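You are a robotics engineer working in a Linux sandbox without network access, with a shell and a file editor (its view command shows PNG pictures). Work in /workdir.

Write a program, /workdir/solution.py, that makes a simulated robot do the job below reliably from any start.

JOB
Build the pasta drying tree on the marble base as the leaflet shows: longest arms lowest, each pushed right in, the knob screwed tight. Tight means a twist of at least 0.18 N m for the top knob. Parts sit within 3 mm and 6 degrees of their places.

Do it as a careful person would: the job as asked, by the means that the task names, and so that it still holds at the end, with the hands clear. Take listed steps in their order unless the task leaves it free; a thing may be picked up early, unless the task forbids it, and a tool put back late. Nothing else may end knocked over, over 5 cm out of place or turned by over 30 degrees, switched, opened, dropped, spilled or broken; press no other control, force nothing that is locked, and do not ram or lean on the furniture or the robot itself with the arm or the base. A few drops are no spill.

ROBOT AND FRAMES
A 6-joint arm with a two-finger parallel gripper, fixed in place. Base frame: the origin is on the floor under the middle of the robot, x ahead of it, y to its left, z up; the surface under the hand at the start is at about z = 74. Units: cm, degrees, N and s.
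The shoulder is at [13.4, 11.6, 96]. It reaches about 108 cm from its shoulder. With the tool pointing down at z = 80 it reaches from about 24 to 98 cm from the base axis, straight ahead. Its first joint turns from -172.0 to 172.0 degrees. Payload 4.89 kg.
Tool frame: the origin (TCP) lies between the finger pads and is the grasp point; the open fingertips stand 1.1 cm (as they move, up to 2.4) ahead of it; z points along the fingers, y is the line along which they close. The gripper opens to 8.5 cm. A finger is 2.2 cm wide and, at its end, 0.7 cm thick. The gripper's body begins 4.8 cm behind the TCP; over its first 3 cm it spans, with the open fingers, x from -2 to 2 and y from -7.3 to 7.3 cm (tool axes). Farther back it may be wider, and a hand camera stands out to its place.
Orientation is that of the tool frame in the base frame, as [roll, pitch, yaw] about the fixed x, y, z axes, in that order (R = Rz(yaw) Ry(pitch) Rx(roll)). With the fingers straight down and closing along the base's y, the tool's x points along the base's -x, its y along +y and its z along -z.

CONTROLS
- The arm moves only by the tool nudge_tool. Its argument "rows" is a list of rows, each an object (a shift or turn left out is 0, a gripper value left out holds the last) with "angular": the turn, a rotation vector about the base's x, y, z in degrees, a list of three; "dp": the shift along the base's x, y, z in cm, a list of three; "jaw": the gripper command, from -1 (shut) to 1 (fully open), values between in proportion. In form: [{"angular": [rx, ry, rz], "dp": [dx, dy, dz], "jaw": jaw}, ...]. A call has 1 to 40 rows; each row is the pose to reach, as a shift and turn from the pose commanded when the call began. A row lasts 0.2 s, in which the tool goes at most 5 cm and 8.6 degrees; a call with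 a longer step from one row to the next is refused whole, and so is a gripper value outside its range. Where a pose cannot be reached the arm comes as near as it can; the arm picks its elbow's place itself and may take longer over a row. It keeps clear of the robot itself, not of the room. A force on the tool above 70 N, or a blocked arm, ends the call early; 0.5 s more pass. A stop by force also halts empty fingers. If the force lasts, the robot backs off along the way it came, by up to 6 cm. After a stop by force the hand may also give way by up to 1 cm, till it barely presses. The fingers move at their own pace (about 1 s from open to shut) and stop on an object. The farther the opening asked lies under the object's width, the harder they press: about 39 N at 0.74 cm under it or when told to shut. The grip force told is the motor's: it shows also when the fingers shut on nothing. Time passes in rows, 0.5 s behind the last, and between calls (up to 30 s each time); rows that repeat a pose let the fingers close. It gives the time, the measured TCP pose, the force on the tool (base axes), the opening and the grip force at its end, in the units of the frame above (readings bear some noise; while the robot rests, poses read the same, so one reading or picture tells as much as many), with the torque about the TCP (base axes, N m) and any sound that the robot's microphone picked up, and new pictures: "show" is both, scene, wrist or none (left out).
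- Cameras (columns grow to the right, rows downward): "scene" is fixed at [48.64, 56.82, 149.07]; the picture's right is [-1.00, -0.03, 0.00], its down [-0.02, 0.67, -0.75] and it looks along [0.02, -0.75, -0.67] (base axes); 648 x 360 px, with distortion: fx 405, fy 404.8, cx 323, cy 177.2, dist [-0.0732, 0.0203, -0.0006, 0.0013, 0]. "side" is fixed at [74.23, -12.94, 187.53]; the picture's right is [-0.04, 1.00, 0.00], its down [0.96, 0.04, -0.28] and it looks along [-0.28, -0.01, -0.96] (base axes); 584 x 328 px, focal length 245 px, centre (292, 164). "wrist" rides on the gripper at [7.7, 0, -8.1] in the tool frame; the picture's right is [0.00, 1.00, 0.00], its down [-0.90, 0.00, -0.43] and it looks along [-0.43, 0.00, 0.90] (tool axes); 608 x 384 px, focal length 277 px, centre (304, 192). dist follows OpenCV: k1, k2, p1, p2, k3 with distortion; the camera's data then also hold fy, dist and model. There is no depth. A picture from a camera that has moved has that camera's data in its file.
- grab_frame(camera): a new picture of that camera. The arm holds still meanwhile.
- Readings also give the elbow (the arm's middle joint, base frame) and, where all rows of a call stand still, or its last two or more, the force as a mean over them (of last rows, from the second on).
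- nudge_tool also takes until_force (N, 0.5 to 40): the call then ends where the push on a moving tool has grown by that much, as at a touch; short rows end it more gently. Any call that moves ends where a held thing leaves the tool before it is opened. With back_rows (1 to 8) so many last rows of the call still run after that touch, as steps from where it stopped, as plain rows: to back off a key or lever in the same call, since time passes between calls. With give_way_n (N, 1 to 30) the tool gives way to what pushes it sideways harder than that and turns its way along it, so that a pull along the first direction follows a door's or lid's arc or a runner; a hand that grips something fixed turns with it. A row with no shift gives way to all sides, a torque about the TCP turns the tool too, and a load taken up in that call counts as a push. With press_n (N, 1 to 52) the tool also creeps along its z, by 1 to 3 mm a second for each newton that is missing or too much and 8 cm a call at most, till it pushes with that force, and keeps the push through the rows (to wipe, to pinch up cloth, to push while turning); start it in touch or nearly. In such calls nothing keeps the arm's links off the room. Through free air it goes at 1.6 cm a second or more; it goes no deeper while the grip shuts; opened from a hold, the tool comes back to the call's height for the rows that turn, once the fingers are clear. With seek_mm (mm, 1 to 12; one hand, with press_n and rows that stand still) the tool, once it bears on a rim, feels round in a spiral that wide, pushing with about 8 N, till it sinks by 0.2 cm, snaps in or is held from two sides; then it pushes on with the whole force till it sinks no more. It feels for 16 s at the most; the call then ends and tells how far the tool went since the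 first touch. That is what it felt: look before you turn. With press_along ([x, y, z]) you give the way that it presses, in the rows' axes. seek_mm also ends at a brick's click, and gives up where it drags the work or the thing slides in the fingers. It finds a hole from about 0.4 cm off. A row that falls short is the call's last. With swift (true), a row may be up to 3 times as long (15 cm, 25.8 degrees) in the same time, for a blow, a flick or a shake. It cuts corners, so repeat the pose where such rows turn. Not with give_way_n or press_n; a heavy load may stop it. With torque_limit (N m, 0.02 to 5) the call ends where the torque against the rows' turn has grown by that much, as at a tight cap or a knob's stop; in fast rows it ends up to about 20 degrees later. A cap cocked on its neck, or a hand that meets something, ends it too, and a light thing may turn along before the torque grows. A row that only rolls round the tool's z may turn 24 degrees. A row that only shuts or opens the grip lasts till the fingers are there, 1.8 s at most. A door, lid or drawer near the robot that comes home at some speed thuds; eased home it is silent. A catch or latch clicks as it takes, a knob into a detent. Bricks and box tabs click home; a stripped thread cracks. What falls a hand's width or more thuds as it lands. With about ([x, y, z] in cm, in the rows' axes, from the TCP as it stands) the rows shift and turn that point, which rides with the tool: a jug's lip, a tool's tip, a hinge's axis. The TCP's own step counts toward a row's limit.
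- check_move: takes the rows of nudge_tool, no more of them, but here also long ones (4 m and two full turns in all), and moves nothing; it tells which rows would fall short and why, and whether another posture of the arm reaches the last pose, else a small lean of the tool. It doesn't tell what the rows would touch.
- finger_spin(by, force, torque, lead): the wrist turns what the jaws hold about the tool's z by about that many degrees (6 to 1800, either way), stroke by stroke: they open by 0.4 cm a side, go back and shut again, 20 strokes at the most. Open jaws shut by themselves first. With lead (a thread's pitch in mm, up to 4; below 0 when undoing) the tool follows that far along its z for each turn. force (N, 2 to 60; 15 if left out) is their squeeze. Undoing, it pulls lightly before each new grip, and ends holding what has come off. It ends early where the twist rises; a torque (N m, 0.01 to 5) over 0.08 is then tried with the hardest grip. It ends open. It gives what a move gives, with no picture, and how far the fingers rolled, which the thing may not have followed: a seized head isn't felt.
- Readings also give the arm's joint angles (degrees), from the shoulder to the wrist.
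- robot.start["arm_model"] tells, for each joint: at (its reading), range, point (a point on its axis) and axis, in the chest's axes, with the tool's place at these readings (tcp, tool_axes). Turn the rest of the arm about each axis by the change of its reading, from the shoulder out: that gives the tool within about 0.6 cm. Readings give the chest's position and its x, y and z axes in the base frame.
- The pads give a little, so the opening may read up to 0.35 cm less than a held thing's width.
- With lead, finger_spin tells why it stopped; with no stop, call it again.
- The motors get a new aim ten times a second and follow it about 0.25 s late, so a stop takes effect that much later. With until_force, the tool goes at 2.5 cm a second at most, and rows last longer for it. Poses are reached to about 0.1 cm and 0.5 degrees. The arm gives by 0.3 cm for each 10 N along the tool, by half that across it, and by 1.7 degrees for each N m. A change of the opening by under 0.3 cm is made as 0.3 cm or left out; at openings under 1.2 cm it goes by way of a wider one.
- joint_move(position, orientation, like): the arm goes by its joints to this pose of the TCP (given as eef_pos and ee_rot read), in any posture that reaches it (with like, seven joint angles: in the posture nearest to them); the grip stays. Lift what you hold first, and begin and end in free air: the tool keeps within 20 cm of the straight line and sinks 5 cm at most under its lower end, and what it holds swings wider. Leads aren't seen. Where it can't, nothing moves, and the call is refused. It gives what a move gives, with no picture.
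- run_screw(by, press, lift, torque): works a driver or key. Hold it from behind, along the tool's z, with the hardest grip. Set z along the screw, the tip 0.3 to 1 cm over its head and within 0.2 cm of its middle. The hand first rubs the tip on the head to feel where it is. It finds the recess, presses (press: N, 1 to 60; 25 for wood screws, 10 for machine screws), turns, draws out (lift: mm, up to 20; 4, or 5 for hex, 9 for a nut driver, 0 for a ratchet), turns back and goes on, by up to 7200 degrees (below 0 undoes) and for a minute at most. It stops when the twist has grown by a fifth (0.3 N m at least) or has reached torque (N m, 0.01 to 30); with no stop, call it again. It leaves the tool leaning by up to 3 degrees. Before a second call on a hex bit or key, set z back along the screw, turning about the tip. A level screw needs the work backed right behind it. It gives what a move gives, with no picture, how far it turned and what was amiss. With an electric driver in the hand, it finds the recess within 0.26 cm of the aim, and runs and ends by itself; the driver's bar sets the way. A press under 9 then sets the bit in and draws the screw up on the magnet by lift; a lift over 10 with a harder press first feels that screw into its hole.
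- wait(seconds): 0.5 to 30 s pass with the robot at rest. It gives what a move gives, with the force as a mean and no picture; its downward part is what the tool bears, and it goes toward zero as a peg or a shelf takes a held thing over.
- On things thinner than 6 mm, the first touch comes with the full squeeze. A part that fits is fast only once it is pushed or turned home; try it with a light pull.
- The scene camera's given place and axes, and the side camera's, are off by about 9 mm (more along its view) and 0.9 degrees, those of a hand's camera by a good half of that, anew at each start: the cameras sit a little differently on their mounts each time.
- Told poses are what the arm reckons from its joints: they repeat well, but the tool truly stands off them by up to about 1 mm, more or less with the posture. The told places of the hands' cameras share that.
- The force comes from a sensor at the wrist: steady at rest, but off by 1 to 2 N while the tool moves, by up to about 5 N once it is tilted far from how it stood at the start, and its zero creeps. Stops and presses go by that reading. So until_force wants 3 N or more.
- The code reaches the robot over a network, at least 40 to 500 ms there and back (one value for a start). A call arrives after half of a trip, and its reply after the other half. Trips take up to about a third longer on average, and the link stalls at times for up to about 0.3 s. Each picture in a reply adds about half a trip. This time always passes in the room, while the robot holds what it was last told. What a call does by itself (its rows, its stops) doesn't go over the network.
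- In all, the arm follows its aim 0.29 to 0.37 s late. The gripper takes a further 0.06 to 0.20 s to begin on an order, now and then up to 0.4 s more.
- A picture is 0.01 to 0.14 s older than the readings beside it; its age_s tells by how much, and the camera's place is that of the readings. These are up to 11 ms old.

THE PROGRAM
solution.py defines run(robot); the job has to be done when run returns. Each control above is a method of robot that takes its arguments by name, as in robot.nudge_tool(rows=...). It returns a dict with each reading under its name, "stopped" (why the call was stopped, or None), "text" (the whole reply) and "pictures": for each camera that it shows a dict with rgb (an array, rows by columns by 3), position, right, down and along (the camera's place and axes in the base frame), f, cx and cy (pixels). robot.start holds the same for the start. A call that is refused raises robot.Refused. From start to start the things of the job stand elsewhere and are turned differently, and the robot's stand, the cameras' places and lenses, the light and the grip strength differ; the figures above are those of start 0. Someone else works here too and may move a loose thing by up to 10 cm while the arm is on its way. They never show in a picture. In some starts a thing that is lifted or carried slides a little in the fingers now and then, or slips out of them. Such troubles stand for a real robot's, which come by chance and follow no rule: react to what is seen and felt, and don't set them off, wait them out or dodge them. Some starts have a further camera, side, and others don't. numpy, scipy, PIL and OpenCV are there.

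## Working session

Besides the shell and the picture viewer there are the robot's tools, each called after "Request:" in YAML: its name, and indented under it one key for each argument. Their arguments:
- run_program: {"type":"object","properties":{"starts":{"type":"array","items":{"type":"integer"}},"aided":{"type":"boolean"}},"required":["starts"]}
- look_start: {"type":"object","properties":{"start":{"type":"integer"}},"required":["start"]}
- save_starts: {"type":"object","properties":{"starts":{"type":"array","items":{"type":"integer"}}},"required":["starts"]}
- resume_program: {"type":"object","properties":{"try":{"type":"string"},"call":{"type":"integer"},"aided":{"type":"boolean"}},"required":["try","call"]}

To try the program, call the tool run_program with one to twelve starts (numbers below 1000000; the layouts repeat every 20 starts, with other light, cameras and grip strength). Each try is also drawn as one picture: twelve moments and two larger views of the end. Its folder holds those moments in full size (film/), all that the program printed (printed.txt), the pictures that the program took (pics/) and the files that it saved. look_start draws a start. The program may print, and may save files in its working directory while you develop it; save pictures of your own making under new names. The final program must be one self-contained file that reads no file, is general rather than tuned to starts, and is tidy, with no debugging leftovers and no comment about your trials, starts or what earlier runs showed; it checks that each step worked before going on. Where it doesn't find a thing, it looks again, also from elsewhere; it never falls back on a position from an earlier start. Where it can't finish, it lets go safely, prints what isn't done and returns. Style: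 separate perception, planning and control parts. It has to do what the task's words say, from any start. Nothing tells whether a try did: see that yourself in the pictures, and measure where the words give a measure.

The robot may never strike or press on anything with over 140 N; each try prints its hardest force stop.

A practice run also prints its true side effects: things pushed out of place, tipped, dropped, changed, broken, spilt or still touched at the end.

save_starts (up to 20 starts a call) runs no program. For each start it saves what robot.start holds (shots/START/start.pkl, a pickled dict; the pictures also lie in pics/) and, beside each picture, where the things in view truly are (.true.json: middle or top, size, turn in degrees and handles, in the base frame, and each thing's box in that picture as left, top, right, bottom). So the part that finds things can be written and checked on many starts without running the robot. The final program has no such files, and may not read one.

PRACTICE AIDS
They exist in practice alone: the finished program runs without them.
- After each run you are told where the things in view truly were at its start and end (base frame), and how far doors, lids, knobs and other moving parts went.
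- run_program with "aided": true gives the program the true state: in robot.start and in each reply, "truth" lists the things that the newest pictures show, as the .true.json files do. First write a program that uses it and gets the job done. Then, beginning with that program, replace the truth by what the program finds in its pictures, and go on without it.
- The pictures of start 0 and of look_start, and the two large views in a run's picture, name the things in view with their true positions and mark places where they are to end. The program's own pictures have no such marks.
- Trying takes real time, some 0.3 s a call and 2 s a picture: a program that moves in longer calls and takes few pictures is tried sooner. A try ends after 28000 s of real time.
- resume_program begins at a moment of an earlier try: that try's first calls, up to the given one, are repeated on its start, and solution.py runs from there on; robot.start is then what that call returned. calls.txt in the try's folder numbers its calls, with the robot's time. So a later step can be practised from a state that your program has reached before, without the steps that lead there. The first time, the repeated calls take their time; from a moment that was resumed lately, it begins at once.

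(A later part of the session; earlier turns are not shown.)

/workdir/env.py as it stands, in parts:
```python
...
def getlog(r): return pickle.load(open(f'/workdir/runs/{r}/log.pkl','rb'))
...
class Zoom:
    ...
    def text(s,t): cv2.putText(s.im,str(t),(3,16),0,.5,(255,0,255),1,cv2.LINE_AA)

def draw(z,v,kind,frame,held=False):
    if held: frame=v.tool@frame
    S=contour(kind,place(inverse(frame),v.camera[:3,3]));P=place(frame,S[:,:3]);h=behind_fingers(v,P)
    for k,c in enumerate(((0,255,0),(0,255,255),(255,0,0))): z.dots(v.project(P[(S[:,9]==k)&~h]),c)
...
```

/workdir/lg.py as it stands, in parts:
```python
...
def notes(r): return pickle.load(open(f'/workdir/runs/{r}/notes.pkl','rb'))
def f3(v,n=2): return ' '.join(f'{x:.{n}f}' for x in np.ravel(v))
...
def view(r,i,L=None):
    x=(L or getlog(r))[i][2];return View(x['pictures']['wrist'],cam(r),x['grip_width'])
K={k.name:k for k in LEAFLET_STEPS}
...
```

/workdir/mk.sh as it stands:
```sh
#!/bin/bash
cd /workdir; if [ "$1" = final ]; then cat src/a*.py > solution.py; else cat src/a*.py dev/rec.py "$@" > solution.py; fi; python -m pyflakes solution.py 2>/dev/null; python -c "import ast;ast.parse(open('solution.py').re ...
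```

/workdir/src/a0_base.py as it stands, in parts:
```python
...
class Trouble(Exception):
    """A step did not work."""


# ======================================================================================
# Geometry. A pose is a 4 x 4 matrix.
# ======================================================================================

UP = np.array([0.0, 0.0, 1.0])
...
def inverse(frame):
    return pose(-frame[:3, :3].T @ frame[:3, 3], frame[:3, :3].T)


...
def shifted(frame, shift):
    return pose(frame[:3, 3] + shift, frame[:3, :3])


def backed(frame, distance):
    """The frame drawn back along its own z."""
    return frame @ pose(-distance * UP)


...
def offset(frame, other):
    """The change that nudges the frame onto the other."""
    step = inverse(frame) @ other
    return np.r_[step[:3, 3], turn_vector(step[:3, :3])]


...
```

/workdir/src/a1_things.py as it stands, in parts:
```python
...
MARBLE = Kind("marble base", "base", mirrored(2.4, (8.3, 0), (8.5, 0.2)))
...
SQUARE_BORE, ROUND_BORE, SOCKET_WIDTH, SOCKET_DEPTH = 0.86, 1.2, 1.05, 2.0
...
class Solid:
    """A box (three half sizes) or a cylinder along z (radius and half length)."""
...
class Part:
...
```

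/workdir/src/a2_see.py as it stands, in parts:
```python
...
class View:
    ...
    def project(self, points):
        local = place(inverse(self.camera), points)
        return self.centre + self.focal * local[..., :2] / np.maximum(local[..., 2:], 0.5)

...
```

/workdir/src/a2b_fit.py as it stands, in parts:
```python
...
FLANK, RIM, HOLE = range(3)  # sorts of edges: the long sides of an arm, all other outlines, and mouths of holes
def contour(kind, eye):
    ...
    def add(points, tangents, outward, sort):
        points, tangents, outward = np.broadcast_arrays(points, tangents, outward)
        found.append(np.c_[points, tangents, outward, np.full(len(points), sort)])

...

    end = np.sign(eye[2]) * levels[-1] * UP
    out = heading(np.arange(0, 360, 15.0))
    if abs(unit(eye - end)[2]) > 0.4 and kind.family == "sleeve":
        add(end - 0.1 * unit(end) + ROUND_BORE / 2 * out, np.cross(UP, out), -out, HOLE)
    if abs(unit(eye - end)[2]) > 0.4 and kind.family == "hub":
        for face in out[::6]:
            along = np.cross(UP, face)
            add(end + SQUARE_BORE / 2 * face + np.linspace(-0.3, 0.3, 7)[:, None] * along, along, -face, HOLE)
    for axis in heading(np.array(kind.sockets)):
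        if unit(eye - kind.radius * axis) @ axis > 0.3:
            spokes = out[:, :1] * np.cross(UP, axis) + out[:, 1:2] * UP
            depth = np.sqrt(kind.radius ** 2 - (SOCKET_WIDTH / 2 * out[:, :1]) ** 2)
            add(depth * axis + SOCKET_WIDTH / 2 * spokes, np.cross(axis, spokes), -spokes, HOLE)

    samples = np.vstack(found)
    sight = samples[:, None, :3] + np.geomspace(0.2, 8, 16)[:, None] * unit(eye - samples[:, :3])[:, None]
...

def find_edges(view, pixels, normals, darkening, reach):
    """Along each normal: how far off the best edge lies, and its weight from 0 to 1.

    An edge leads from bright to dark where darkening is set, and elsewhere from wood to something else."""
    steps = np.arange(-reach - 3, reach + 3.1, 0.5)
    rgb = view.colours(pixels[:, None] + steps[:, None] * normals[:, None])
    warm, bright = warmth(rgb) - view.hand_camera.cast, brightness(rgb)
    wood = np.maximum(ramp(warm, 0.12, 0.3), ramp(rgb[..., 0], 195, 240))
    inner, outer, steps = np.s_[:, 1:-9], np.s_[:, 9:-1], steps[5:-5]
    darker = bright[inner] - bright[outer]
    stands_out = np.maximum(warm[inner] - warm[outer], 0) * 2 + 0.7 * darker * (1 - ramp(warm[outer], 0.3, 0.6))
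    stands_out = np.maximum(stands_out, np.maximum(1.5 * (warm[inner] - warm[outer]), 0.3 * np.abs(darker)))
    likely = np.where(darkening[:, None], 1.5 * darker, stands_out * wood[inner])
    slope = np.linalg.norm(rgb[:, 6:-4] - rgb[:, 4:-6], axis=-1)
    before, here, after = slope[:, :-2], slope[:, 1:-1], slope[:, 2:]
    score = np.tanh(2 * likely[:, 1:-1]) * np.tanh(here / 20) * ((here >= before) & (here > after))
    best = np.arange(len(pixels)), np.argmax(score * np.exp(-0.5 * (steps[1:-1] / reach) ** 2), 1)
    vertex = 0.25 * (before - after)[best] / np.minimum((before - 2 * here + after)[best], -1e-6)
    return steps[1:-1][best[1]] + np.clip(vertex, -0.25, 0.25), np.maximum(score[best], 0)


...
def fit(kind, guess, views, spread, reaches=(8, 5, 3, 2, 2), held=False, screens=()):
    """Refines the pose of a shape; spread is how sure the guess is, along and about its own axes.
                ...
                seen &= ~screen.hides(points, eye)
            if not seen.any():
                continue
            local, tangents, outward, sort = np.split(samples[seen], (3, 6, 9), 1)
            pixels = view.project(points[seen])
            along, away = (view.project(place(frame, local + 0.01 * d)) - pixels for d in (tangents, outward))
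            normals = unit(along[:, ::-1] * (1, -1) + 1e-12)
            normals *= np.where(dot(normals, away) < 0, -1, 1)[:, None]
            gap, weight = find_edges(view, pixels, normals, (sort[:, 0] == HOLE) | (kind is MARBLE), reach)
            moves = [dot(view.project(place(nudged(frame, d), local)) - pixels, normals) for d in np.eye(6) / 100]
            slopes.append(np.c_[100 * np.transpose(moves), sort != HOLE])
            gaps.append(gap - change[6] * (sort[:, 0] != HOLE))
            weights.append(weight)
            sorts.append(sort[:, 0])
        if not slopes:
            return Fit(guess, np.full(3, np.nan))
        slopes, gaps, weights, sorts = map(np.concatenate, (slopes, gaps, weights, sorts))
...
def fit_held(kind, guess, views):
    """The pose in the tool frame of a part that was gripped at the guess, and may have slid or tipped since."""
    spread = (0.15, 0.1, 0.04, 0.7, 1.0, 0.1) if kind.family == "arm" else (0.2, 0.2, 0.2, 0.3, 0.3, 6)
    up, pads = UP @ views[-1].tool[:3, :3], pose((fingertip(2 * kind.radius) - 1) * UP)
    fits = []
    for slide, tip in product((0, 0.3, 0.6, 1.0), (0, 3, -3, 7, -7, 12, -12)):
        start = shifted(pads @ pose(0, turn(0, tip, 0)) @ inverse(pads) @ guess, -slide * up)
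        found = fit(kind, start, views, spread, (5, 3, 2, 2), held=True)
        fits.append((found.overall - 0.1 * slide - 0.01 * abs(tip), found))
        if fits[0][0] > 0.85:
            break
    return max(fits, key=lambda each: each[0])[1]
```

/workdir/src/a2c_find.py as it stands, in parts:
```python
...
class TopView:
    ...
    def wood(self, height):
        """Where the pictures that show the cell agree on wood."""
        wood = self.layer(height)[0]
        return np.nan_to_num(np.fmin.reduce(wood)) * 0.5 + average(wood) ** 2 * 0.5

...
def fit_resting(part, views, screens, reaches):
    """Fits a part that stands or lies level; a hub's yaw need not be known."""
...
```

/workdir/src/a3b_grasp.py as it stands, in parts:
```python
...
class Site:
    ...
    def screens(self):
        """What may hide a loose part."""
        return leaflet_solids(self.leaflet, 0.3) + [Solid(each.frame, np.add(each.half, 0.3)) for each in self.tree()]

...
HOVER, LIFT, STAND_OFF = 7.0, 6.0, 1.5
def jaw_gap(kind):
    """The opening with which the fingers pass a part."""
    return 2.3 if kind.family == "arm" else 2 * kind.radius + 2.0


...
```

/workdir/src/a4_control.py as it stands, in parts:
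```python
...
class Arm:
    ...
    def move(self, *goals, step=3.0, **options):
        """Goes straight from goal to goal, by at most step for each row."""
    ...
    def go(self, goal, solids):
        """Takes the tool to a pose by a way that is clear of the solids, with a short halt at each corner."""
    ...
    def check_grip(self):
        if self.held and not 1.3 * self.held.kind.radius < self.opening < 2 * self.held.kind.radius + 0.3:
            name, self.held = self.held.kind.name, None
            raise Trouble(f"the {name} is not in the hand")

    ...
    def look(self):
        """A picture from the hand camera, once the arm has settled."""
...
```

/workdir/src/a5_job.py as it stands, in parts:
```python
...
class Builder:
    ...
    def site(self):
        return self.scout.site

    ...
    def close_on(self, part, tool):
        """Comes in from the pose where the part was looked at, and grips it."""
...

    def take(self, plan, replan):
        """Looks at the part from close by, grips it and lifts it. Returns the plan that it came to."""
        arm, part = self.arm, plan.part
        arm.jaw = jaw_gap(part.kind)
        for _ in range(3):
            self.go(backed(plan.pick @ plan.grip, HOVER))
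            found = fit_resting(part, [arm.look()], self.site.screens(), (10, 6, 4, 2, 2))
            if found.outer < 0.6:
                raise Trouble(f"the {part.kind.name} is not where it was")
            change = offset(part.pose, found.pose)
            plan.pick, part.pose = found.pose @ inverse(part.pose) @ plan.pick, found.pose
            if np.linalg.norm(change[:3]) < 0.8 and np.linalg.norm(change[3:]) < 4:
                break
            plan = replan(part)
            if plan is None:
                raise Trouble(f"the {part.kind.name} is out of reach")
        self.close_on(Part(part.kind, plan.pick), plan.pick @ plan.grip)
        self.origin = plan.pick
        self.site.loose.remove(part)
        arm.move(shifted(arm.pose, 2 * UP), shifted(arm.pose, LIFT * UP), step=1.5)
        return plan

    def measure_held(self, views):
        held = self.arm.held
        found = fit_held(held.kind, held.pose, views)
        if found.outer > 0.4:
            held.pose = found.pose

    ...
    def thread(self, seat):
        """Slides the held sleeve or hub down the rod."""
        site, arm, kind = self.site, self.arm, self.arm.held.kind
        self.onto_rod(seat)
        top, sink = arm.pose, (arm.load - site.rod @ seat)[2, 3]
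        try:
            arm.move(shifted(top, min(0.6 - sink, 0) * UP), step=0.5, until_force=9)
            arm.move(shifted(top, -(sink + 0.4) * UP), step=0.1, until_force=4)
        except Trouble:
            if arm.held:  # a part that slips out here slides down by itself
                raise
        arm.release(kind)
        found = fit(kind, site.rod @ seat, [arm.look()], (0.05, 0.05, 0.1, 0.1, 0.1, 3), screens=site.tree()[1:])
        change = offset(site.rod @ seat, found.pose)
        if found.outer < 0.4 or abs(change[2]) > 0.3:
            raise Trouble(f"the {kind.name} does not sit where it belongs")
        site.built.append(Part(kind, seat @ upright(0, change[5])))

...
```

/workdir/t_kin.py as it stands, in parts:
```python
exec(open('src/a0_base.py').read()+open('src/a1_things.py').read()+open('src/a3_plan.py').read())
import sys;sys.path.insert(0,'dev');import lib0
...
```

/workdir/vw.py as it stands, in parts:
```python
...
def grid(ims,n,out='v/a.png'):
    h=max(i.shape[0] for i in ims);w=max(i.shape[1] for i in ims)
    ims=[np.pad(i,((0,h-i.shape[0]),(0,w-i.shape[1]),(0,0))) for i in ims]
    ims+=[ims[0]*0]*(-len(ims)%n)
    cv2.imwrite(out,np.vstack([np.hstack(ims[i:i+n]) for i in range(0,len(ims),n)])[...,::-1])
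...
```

```bash
cd /workdir; python lg.py 018_start7 | cut -c1-190; python -c "
from lg import *
print(getlog('018_start7')[-1][2]['text'])"
```

```text
    >step short sleeve
1 308s 10r[-5.8 -34.8 -14.4]  @ 30.83 -70.04 80.84 F -4.4 -1.8 -2.2 w4.96 
2 309s look @ 30.83 -70.04 80.84 F -4.5 -1.6 -2.4 w4.96 
    fit_resting -0.00 0.04 0.00 0.00 0.00 -0.00 | nan 0.90 1.00
3 310s 2r[2.1 1.9 -2.1]  @ 32.89 -68.17 78.77 F -4.9 -2.4 -2.5 w4.96 
4 313s 8r[2.1 1.8 -2.1] until_force=7 @ 35.06 -66.39 76.70 F -4.4 -2.1 -2.3 w4.96 
5 314s 1r[0.0 0.0 0.0]  @ 35.06 -66.39 76.72 F -4.6 -2.2 -2.1 w2.79 
6 316s 5r[0.0 0.0 6.0]  @ 35.06 -66.40 82.69 F -4.6 -1.8 -3.2 w2.79 
7 319s 8r[6.6 26.9 17.1]  @ 41.59 -39.48 99.80 F -4.2 -2.0 -2.4 w2.79 
8 320s look @ 41.58 -39.49 99.79 F -4.3 -2.0 -2.4 w2.79 
9 321s 3r[5.0 -6.2 -0.0]  @ 46.68 -45.71 99.76 F -4.7 -1.4 -2.6 w2.79 
10 322s look @ 46.67 -45.70 99.77 F -4.7 -1.4 -2.5 w2.79 
    fit_held short sleeve 0.04 0.01 -0.15 -0.11 0.13 0.00 | nan 0.73 0.81
    fit_rod 0.05 0.01 0.00 0.00 0.00 0.00
11 325s 7r[2.1 6.9 6.7]  @ 48.72 -38.82 106.45 F -4.1 -2.2 -2.9 w2.79 
12 326s 1r[0.0 -0.0 -1.0]  @ 48.72 -38.84 105.43 F -4.3 -2.0 -2.8 w2.79 
13 332s 25r[-0.0 0.0 -2.9] until_force=4 @ 48.76 -38.83 102.54 F -4.9 -1.6 -2.3 w2.79 
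14 337s 21r[0.0 0.0 -10.3] until_force=9 @ 48.79 -38.80 92.29 F -4.5 -1.7 -2.5 w2.79 
15 340s 11r[-0.0 0.0 -1.0] until_force=4 @ 48.80 -38.82 91.49 F -4.3 -1.5 -2.0 w2.79 stopped in row 11: the force on the tool changed by as much as was ask
16 341s 1r[0.0 0.0 0.0]  @ 48.80 -38.82 91.49 F -4.4 -1.9 -2.4 w4.96 
17 343s 6r[-4.3 -3.5 4.2]  @ 44.41 -42.36 95.68 F -4.2 -1.3 -3.1 w4.96 
18 344s look @ 44.43 -42.35 95.68 F -4.0 -1.4 -3.1 w4.96 
    fit short sleeve -0.03 -0.02 -0.04 0.00 -0.00 -0.00 | nan 0.63 0.79
    >step dark hub
19 347s 10r[20.3 -9.4 -13.0]  @ 64.79 -51.77 82.72 F -2.1 -0.8 -1.3 w7.55 
20 348s look @ 64.79 -51.76 82.73 F -2.3 -0.9 -1.1 w7.55 
    fit_resting -0.01 -0.04 -0.01 -0.00 0.00 -0.08 | nan 0.94 1.00
21 350s 2r[1.5 0.8 -3.1]  @ 66.33 -51.01 79.60 F -2.3 -0.3 -1.4 w7.55 
22 352s 8r[1.6 0.8 -3.0] until_force=7 @ 67.89 -50.24 76.59 F -2.4 -0.6 -1.2 w7.55 
23 354s 1r[0.0 0.0 0.0]  @ 67.88 -50.23 76.58 F -2.2 -0.9 -1.3 w5.61 
24 356s 5r[-0.0 0.0 6.0]  @ 67.90 -50.23 82.59 F -1.8 -0.6 -2.2 w5.61 
25 359s 12r[-19.9 4.7 17.1]  @ 47.99 -45.53 99.70 F -2.5 -2.1 -1.1 w5.61 
26 360s look @ 48.00 -45.53 99.70 F -2.5 -2.2 -1.0 w5.61 
27 362s 3r[7.5 2.6 0.0]  @ 55.56 -42.91 99.75 F -3.4 -2.0 -1.0 w5.61 
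28 363s look @ 55.57 -42.90 99.74 F -3.3 -1.8 -1.0 w5.61 
    fit_held dark hub 0.05 -0.00 -0.29 0.00 0.00 -0.43 | nan 0.86 0.05
    fit_rod 0.01 -0.06 -0.00 0.00 0.00 0.00
29 366s 7r[-5.7 4.3 6.8]  @ 49.85 -38.57 106.51 F -2.4 -2.2 -1.5 w5.61 
30 367s 1r[0.0 0.0 -1.0]  @ 49.85 -38.55 105.55 F -2.5 -2.2 -0.8 w5.61 
31 372s 24r[-0.0 0.0 -2.9] until_force=4 @ 49.82 -38.52 103.18 F -2.3 -1.0 -0.4 w5.61 stopped in row 22: the force on the tool changed by as much as was ask
32 382s 2r[0.0 0.0 0.0] press_n=8 seek_mm=2 @ 49.78 -38.54 97.52 F -3.1 -2.2 -0.6 w5.61 
33 383s 4r[-0.0 0.0 -1.6] until_force=9 @ 49.80 -38.56 95.92 F -2.6 -2.3 -0.3 w5.61 
34 386s 10r[0.0 0.0 -1.0] until_force=4 @ 49.81 -38.54 94.99 F -2.8 -2.4 0.1 w5.61 
35 387s 1r[0.0 0.0 0.0]  @ 49.81 -38.54 94.99 F -2.7 -2.2 -0.3 w7.55 
36 389s 6r[1.1 -3.6 5.9]  @ 50.95 -42.03 100.85 F -3.0 -1.5 -1.0 w7.62 
37 390s look @ 50.95 -42.03 100.85 F -2.7 -1.7 -1.0 w7.62 
    fit dark hub 0.01 0.00 -0.09 -0.00 0.00 0.00 | nan 0.80 nan
    >step medium arm
    plan_part tilt 22 roll -0 cost 0.0
38 394s 10r[-13.9 -5.8 -16.4]  @ 37.04 -47.92 84.49 F -1.2 -1.5 0.9 w2.35 
39 395s look @ 37.04 -47.92 84.50 F -1.1 -1.4 1.0 w2.35 
    fit_resting 0.04 -0.06 0.01 -0.21 0.00 -0.00 | 1.00 1.00 nan
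40 396s 2r[-1.0 0.9 -3.2]  @ 36.06 -46.98 81.19 F -0.8 -1.1 0.9 w2.35 
41 398s 8r[-1.0 0.8 -3.2] until_force=7 @ 35.08 -46.11 77.95 F -1.4 -1.4 0.6 w2.35 
42 400s 1r[0.0 0.0 0.0]  @ 35.07 -46.11 77.95 F -1.4 -1.4 0.5 w0.99 
43 401s 5r[0.0 0.0 6.0]  @ 35.10 -46.15 83.86 F -0.9 -1.3 -0.3 w0.00 stopped in row 5: the held thing left the tool; the commanded pose is 
    !take the medium arm is not in the hand
time_s: 401.2
eef_pos: [35.1, -46.15, 83.86]
ee_rot: [180.0, -21.7, 140.5]
force: [-0.9, -1.3, -0.3]
torque: [0.17, -0.13, -0.11]
grip_width: 0.0
grasp_force: 25.3
joint angles: [-67.5, 29.3, 0.0, 97.3, 107.2, 100.0, -26.3]
elbow: [14.6, -19.01, 133.11]
joints allow a turn about the tool's z of: [200.0, -140.0]
chest position: [0.01, -0.02, 96.01]
chest axes: [[1.0, 0.0, 0.0], [0.0, 1.0, 0.0], [0.0, 0.0, 1.0]]
stopped in row 5: the held thing left the tool; the commanded pose is now the measured one
```

View /workdir/runs/018_start7/film.png

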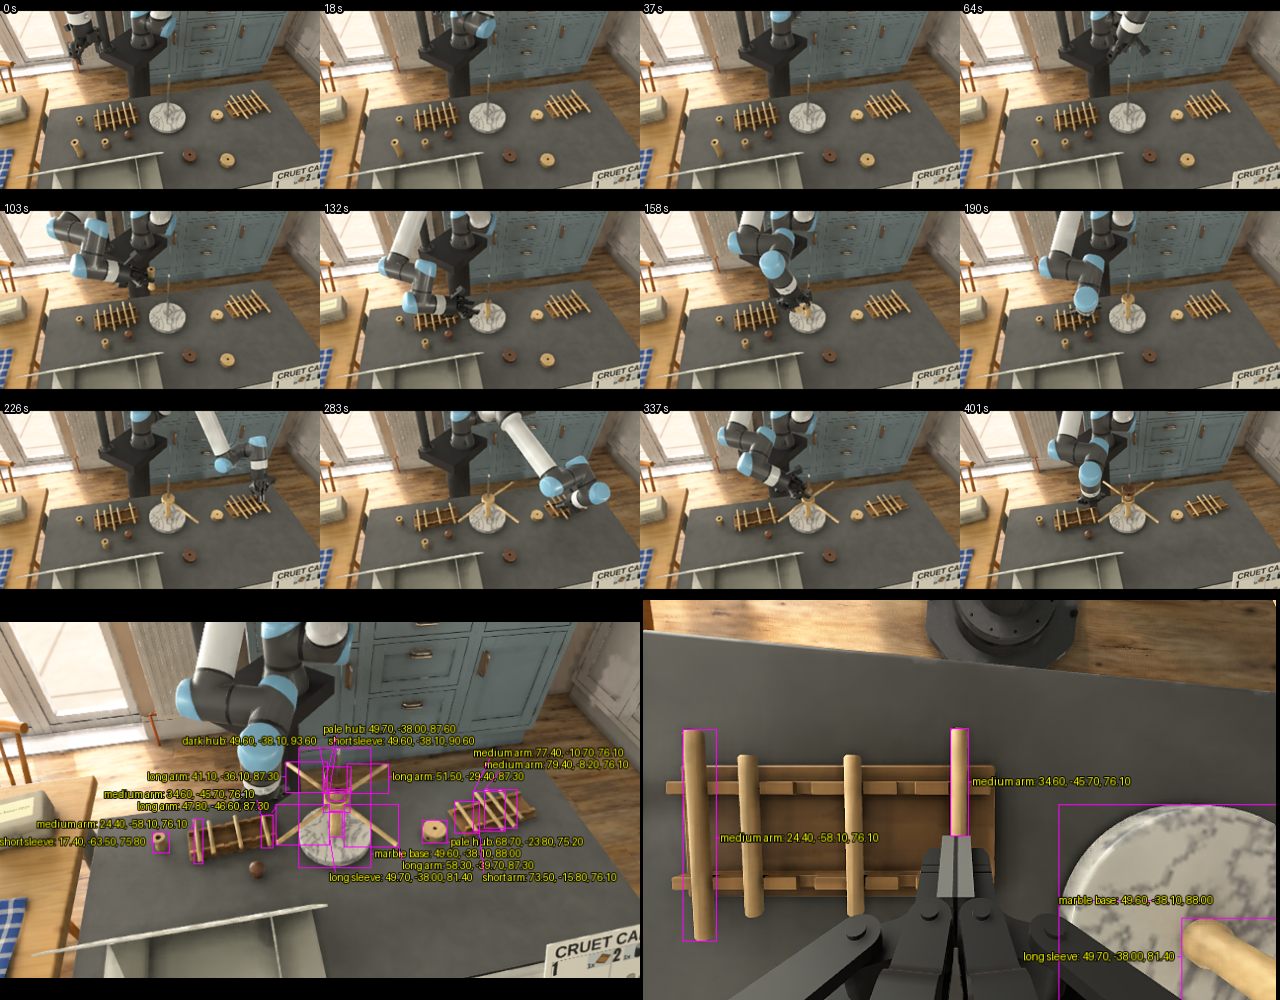

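```bash
cd /workdir && cat > t.py <<'E'
from lg import *
ims=[]
for r,i in (('018_start7',28),('016_start7',63),('016_start4',73),('018_start7',10)):
    L=getlog(r);N=notes(r);v=view(r,i,L);f=[x for x in N if x[0]==i and x[1]=='fit_held'][0];kind=K[f[2][0][0]]
    c=v.project((v.tool@f[3][1])[:3,3]);z=Zoom(v,c,190,170,2.5,1.5);draw(z,v,kind,f[3][1],True);z0=Zoom(v,c,190,170,2.5,1.5);draw(z0,v,kind,f[2][0][1],True);z0.text('prior');ims+=[z0.im,z.im]
grid(ims,4)
E
python t.py
```

```text
(no output)
```

View /workdir/v/a.png

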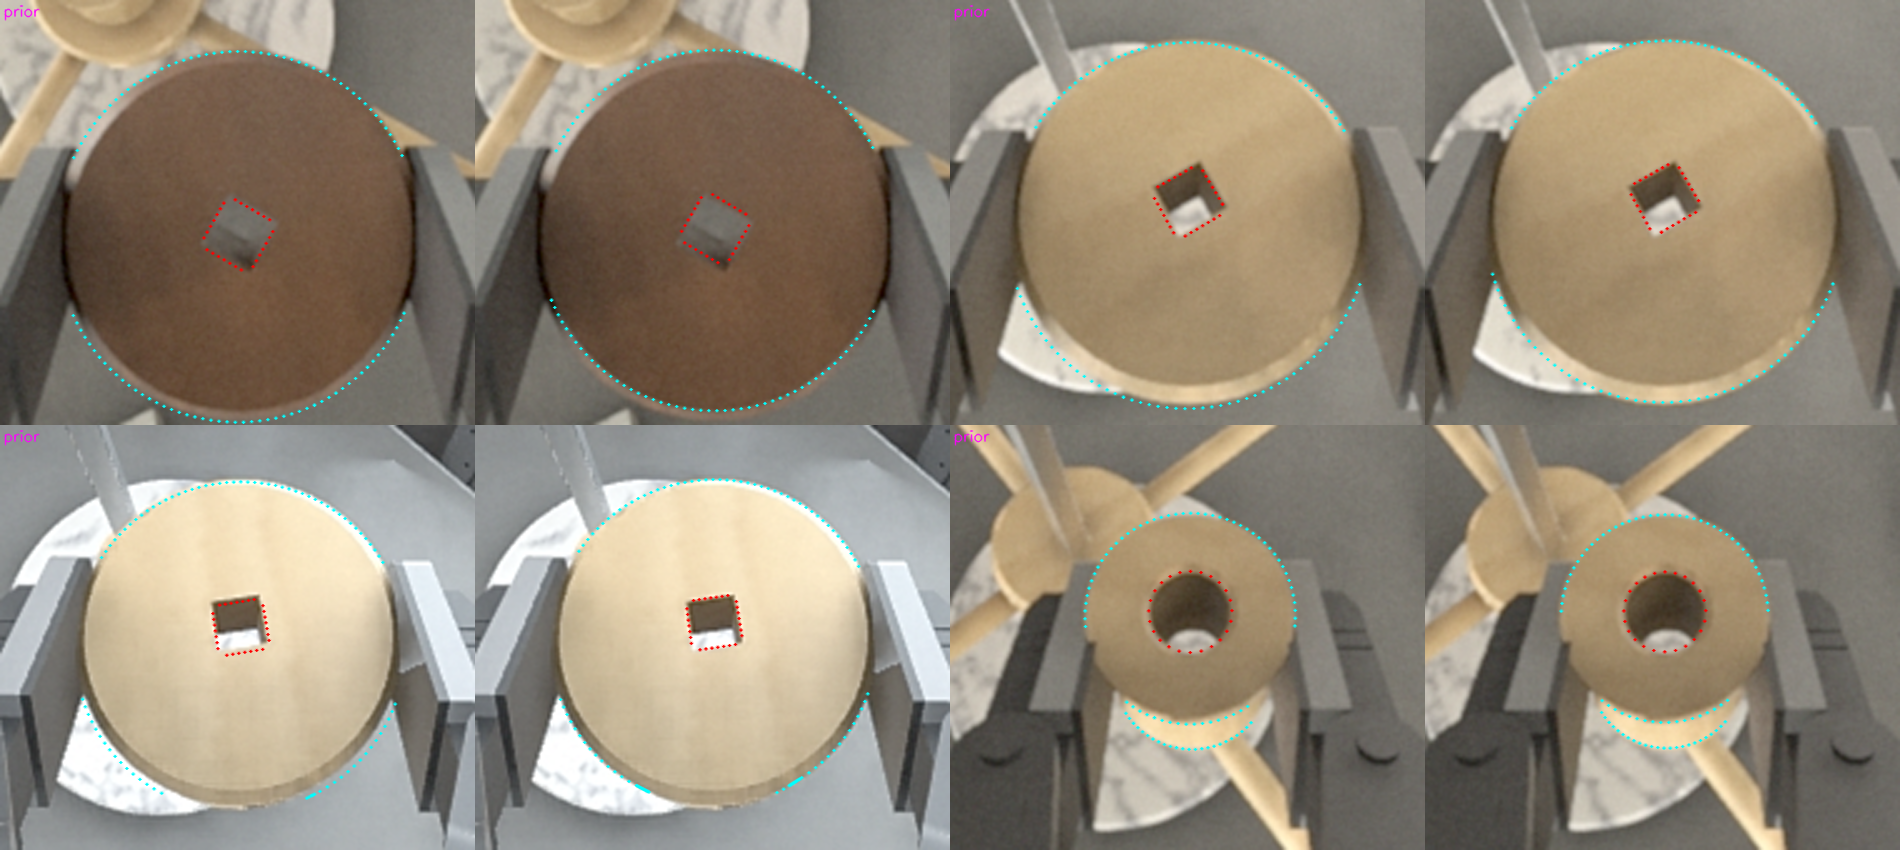

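```bash
cd /workdir && python - <<'E'
def sub(f,a,b):
    s=open(f).read();assert s.count(a)==1,(f,a);open(f,'w').write(s.replace(a,b))
f='src/a2b_fit.py'
sub(f,'''def find_edges(view, pixels, normals, darkening, reach):
    """Along each normal: how far off the best edge lies, and its weight from 0 to 1.

    An edge leads from bright to dark where darkening is set, and elsewhere from wood to something else."""''','''def find_edges(view, pixels, normals, wooden, darkening, reach):
    """Along each normal: how far off the best edge lies, and its weight from 0 to 1.

    An edge may lead from wood to something else if wooden is set, and from bright to dark where darkening is."""''')
sub(f,'likely = np.where(darkening[:, None], 1.5 * darker, stands_out * wood[inner])','likely = np.maximum(darkening[:, None] * 1.5 * darker, wooden * stands_out * wood[inner])')
sub(f,'''            gap, weight = find_edges(view, pixels, normals, (sort[:, 0] == HOLE) | (kind is MARBLE), reach)''','''            stone = kind is MARBLE
            gap, weight = find_edges(view, pixels, normals, not stone, (sort[:, 0] == HOLE) | stone, reach)''')
sub(f,'''            add(end + SQUARE_BORE / 2 * face + np.linspace(-0.3, 0.3, 7)[:, None] * along, along, -face, HOLE)''','''            shares = np.linspace(-0.3, 0.3, int(3 / spacing))[:, None]
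            add(end + SQUARE_BORE / 2 * face + shares * along, along, -face, HOLE)''')
f='src/a5_job.py'
s=open(f).read();a=s.index('    def take(self');b=s.index('    def measure_held')
s=s[:a]+'''    def take(self, plan, replan):
        """Looks at the part from close by, grips it and lifts it. Returns the plan that it came to."""
        arm, part = self.arm, plan.part
        for _ in range(5):
            arm.jaw = jaw_gap(part.kind)
            self.go(backed(plan.pick @ plan.grip, HOVER))
            found = fit_resting(part, [arm.look()], self.site.screens(), (10, 6, 4, 2, 2))
            if found.outer < 0.6:
                raise Trouble(f"the {part.kind.name} is not where it was")
            change = offset(part.pose, found.pose)
            plan.pick, part.pose = found.pose @ inverse(part.pose) @ plan.pick, found.pose
            if np.linalg.norm(change[:3]) > 0.8 or np.linalg.norm(change[3:]) > 4:
                plan = replan(part)
                if plan is None:
                    break
                continue
            self.close_on(Part(part.kind, plan.pick), plan.pick @ plan.grip)
            self.origin = plan.pick
            try:
                arm.move(shifted(arm.pose, 2 * UP), shifted(arm.pose, LIFT * UP), step=1.5)
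            except Slipped:
                continue
            self.site.loose.remove(part)
            return plan
        raise Trouble(f"the {part.kind.name} could not be picked up")

'''+s[b:]
s=s.replace('''        except Trouble:
            if arm.held:  # a part that slips out here slides down by itself
                raise
''','''        except Slipped:
            pass  # it slides down the rod by itself
''')
open(f,'w').write(s)
sub('src/a0_base.py','''    """A step did not work."""
''','''    """A step did not work."""


class Slipped(Trouble):
    """The hand has lost its part."""
''')
f='src/a4_control.py'
sub(f,'raise Trouble(f"the {name} is not in the hand")','raise Slipped(f"the {name} is not in the hand")')
sub(f,'''        if self.held and not 1.3 * self.held.kind.radius < self.opening < 2 * self.held.kind.radius + 0.3:
            name, self.held = self.held.kind.name, None
''','''        kind, told = self.held and self.held.kind, "left the tool" in (self.reply["stopped"] or "")
        if kind and (told or not 1.3 * kind.radius < self.opening < 2 * kind.radius + 0.3):
            self.held = None
''')
sub(f,'the {name} is not','the {kind.name} is not')
E
cat > t2.py <<'E'
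from lg import *
for r in ('018_start7','016_start7','016_start4'):
    L=getlog(r);N=notes(r)
    for x in N:
        if x[1]=='fit_held' and 'arm' not in x[2][0][0]:
            g=x[2][0][1];f=fit_held(K[x[2][0][0]],g,[view(r,w[1],L) for w in x[2][0][2]]);print(r,x[0],x[2][0][0],f3(offset(g,x[3][1])),'->',f3(offset(g,f.pose)),f3(f.support))
        if x[1]=='fit' and 'hub' in x[2][0][0] and x[0]<125:
            g=x[2][0][1];f=fit(K[x[2][0][0]],g,[view(r,w[1],L) for w in x[2][0][2]],x[2][0][3],screens=[Solid(*q[1:]) for q in x[2][1]['screens']]);print(r,x[0],x[2][0][0],f3(offset(g,x[3][1])),f3(x[3][2]),'->',f3(offset(g,f.pose)),f3(f.support))
E
python t2.py; ./mk.sh
```

```text
018_start7 10 short sleeve 0.04 0.01 -0.15 -0.11 0.13 0.00 -> 0.04 0.01 -0.14 -0.11 0.07 0.00 nan 0.72 0.98
018_start7 28 dark hub 0.05 -0.00 -0.29 0.00 0.00 -0.43 -> 0.08 0.03 -0.17 1.48 -2.73 0.75 nan 0.80 0.86
018_start7 37 dark hub 0.01 0.00 -0.09 -0.00 0.00 0.00 nan 0.80 nan -> 0.01 0.00 -0.09 -0.00 0.00 0.00 nan 0.80 nan
016_start7 42 long sleeve 0.14 -0.03 -0.07 0.08 -0.20 -0.00 -> 0.14 -0.02 -0.06 0.13 -0.23 -0.00 nan 0.83 1.00
016_start7 63 pale hub 0.06 0.06 -0.09 0.03 -0.01 -0.49 -> 0.05 0.05 -0.09 0.10 -0.02 -0.35 nan 0.95 1.00
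016_start7 71 pale hub -0.03 0.02 -0.03 -0.00 0.00 0.00 0.90 0.90 nan -> -0.03 0.02 -0.03 -0.00 0.00 0.00 nan 0.90 nan
016_start7 79 pale hub -0.00 0.08 0.02 0.00 0.03 0.32 1.00 0.82 0.54 -> -0.00 0.08 0.02 0.00 0.03 0.32 nan 0.87 0.54
016_start7 92 pale hub -0.01 0.04 -0.01 -0.03 0.01 -0.83 0.94 0.84 0.62 -> -0.01 0.04 -0.01 -0.03 0.01 -0.83 nan 0.87 0.62
016_start7 105 pale hub 0.02 0.07 0.00 -0.06 0.02 -0.74 1.00 0.83 0.88 -> 0.02 0.07 0.00 -0.06 0.02 -0.74 nan 0.86 0.88
016_start7 118 pale hub -0.01 0.07 -0.01 -0.00 -0.03 -1.16 0.94 0.78 0.54 -> -0.01 0.07 -0.01 -0.00 -0.03 -1.16 nan 0.83 0.54
016_start4 40 knob 0.03 0.05 -0.19 -0.00 0.01 0.00 -> 0.04 0.05 -0.18 -0.00 0.02 0.00 nan 1.00 nan
016_start4 54 long sleeve -0.08 0.04 -0.01 -0.03 0.04 -0.00 -> -0.08 0.04 -0.01 -0.08 0.06 -0.00 nan 0.83 1.00
016_start4 73 pale hub -0.01 0.12 -0.13 0.02 -0.02 -0.73 -> -0.01 0.12 -0.16 0.08 -0.02 -0.20 nan 0.96 1.00
016_start4 81 pale hub -0.01 -0.00 -0.02 0.01 0.00 -0.91 0.94 0.85 1.00 -> -0.01 -0.00 -0.02 0.01 0.00 -0.91 nan 0.87 1.00
016_start4 89 pale hub -0.02 0.00 -0.05 -0.04 0.00 0.42 1.00 0.91 1.00 -> -0.02 0.00 -0.05 -0.04 0.00 0.42 nan 0.93 1.00
016_start4 93 pale hub -0.03 0.03 -0.03 -0.03 -0.01 0.81 1.00 0.91 1.00 -> -0.03 0.03 -0.03 -0.03 -0.01 0.81 nan 0.93 1.00
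016_start4 97 pale hub -0.05 0.02 -0.02 -0.04 -0.00 0.95 1.00 0.90 1.00 -> -0.05 0.02 -0.02 -0.04 -0.00 0.95 nan 0.92 1.00
016_start4 110 pale hub 0.06 0.03 0.03 0.02 -0.04 0.88 0.95 0.80 1.00 -> 0.06 0.03 0.03 0.02 -0.04 0.88 nan 0.85 1.00
016_start4 123 pale hub -0.04 -0.06 0.03 0.02 0.01 1.15 1.00 0.76 1.00 -> -0.04 -0.06 0.03 0.02 0.01 1.15 nan 0.83 1.00
```

```bash
cd /workdir && python - <<'E'
def sub(f,a,b):
    s=open(f).read();assert s.count(a)==1,(f,a);open(f,'w').write(s.replace(a,b))
f='src/a2b_fit.py'
sub(f,'''    fits = []
    for slide, tip in product((0, 0.3, 0.6, 1.0), (0, 3, -3, 7, -7, 12, -12)):''','''    slender, fits = kind.length > 5 * kind.radius, []
    for slide, tip in product((0, 0.3, 0.6, 1.0), (0, 3, -3, 7, -7, 12, -12) if slender else [0]):''')
E
python t2.py | head -3; ./mk.sh
```

```text
018_start7 10 short sleeve 0.04 0.01 -0.15 -0.11 0.13 0.00 -> 0.04 0.01 -0.14 -0.11 0.07 0.00 nan 0.72 0.98
018_start7 28 dark hub 0.05 -0.00 -0.29 0.00 0.00 -0.43 -> 0.05 0.00 -0.28 0.08 -0.20 -0.45 nan 0.85 0.61
018_start7 37 dark hub 0.01 0.00 -0.09 -0.00 0.00 0.00 nan 0.80 nan -> 0.01 0.00 -0.09 -0.00 0.00 0.00 nan 0.80 nan
```

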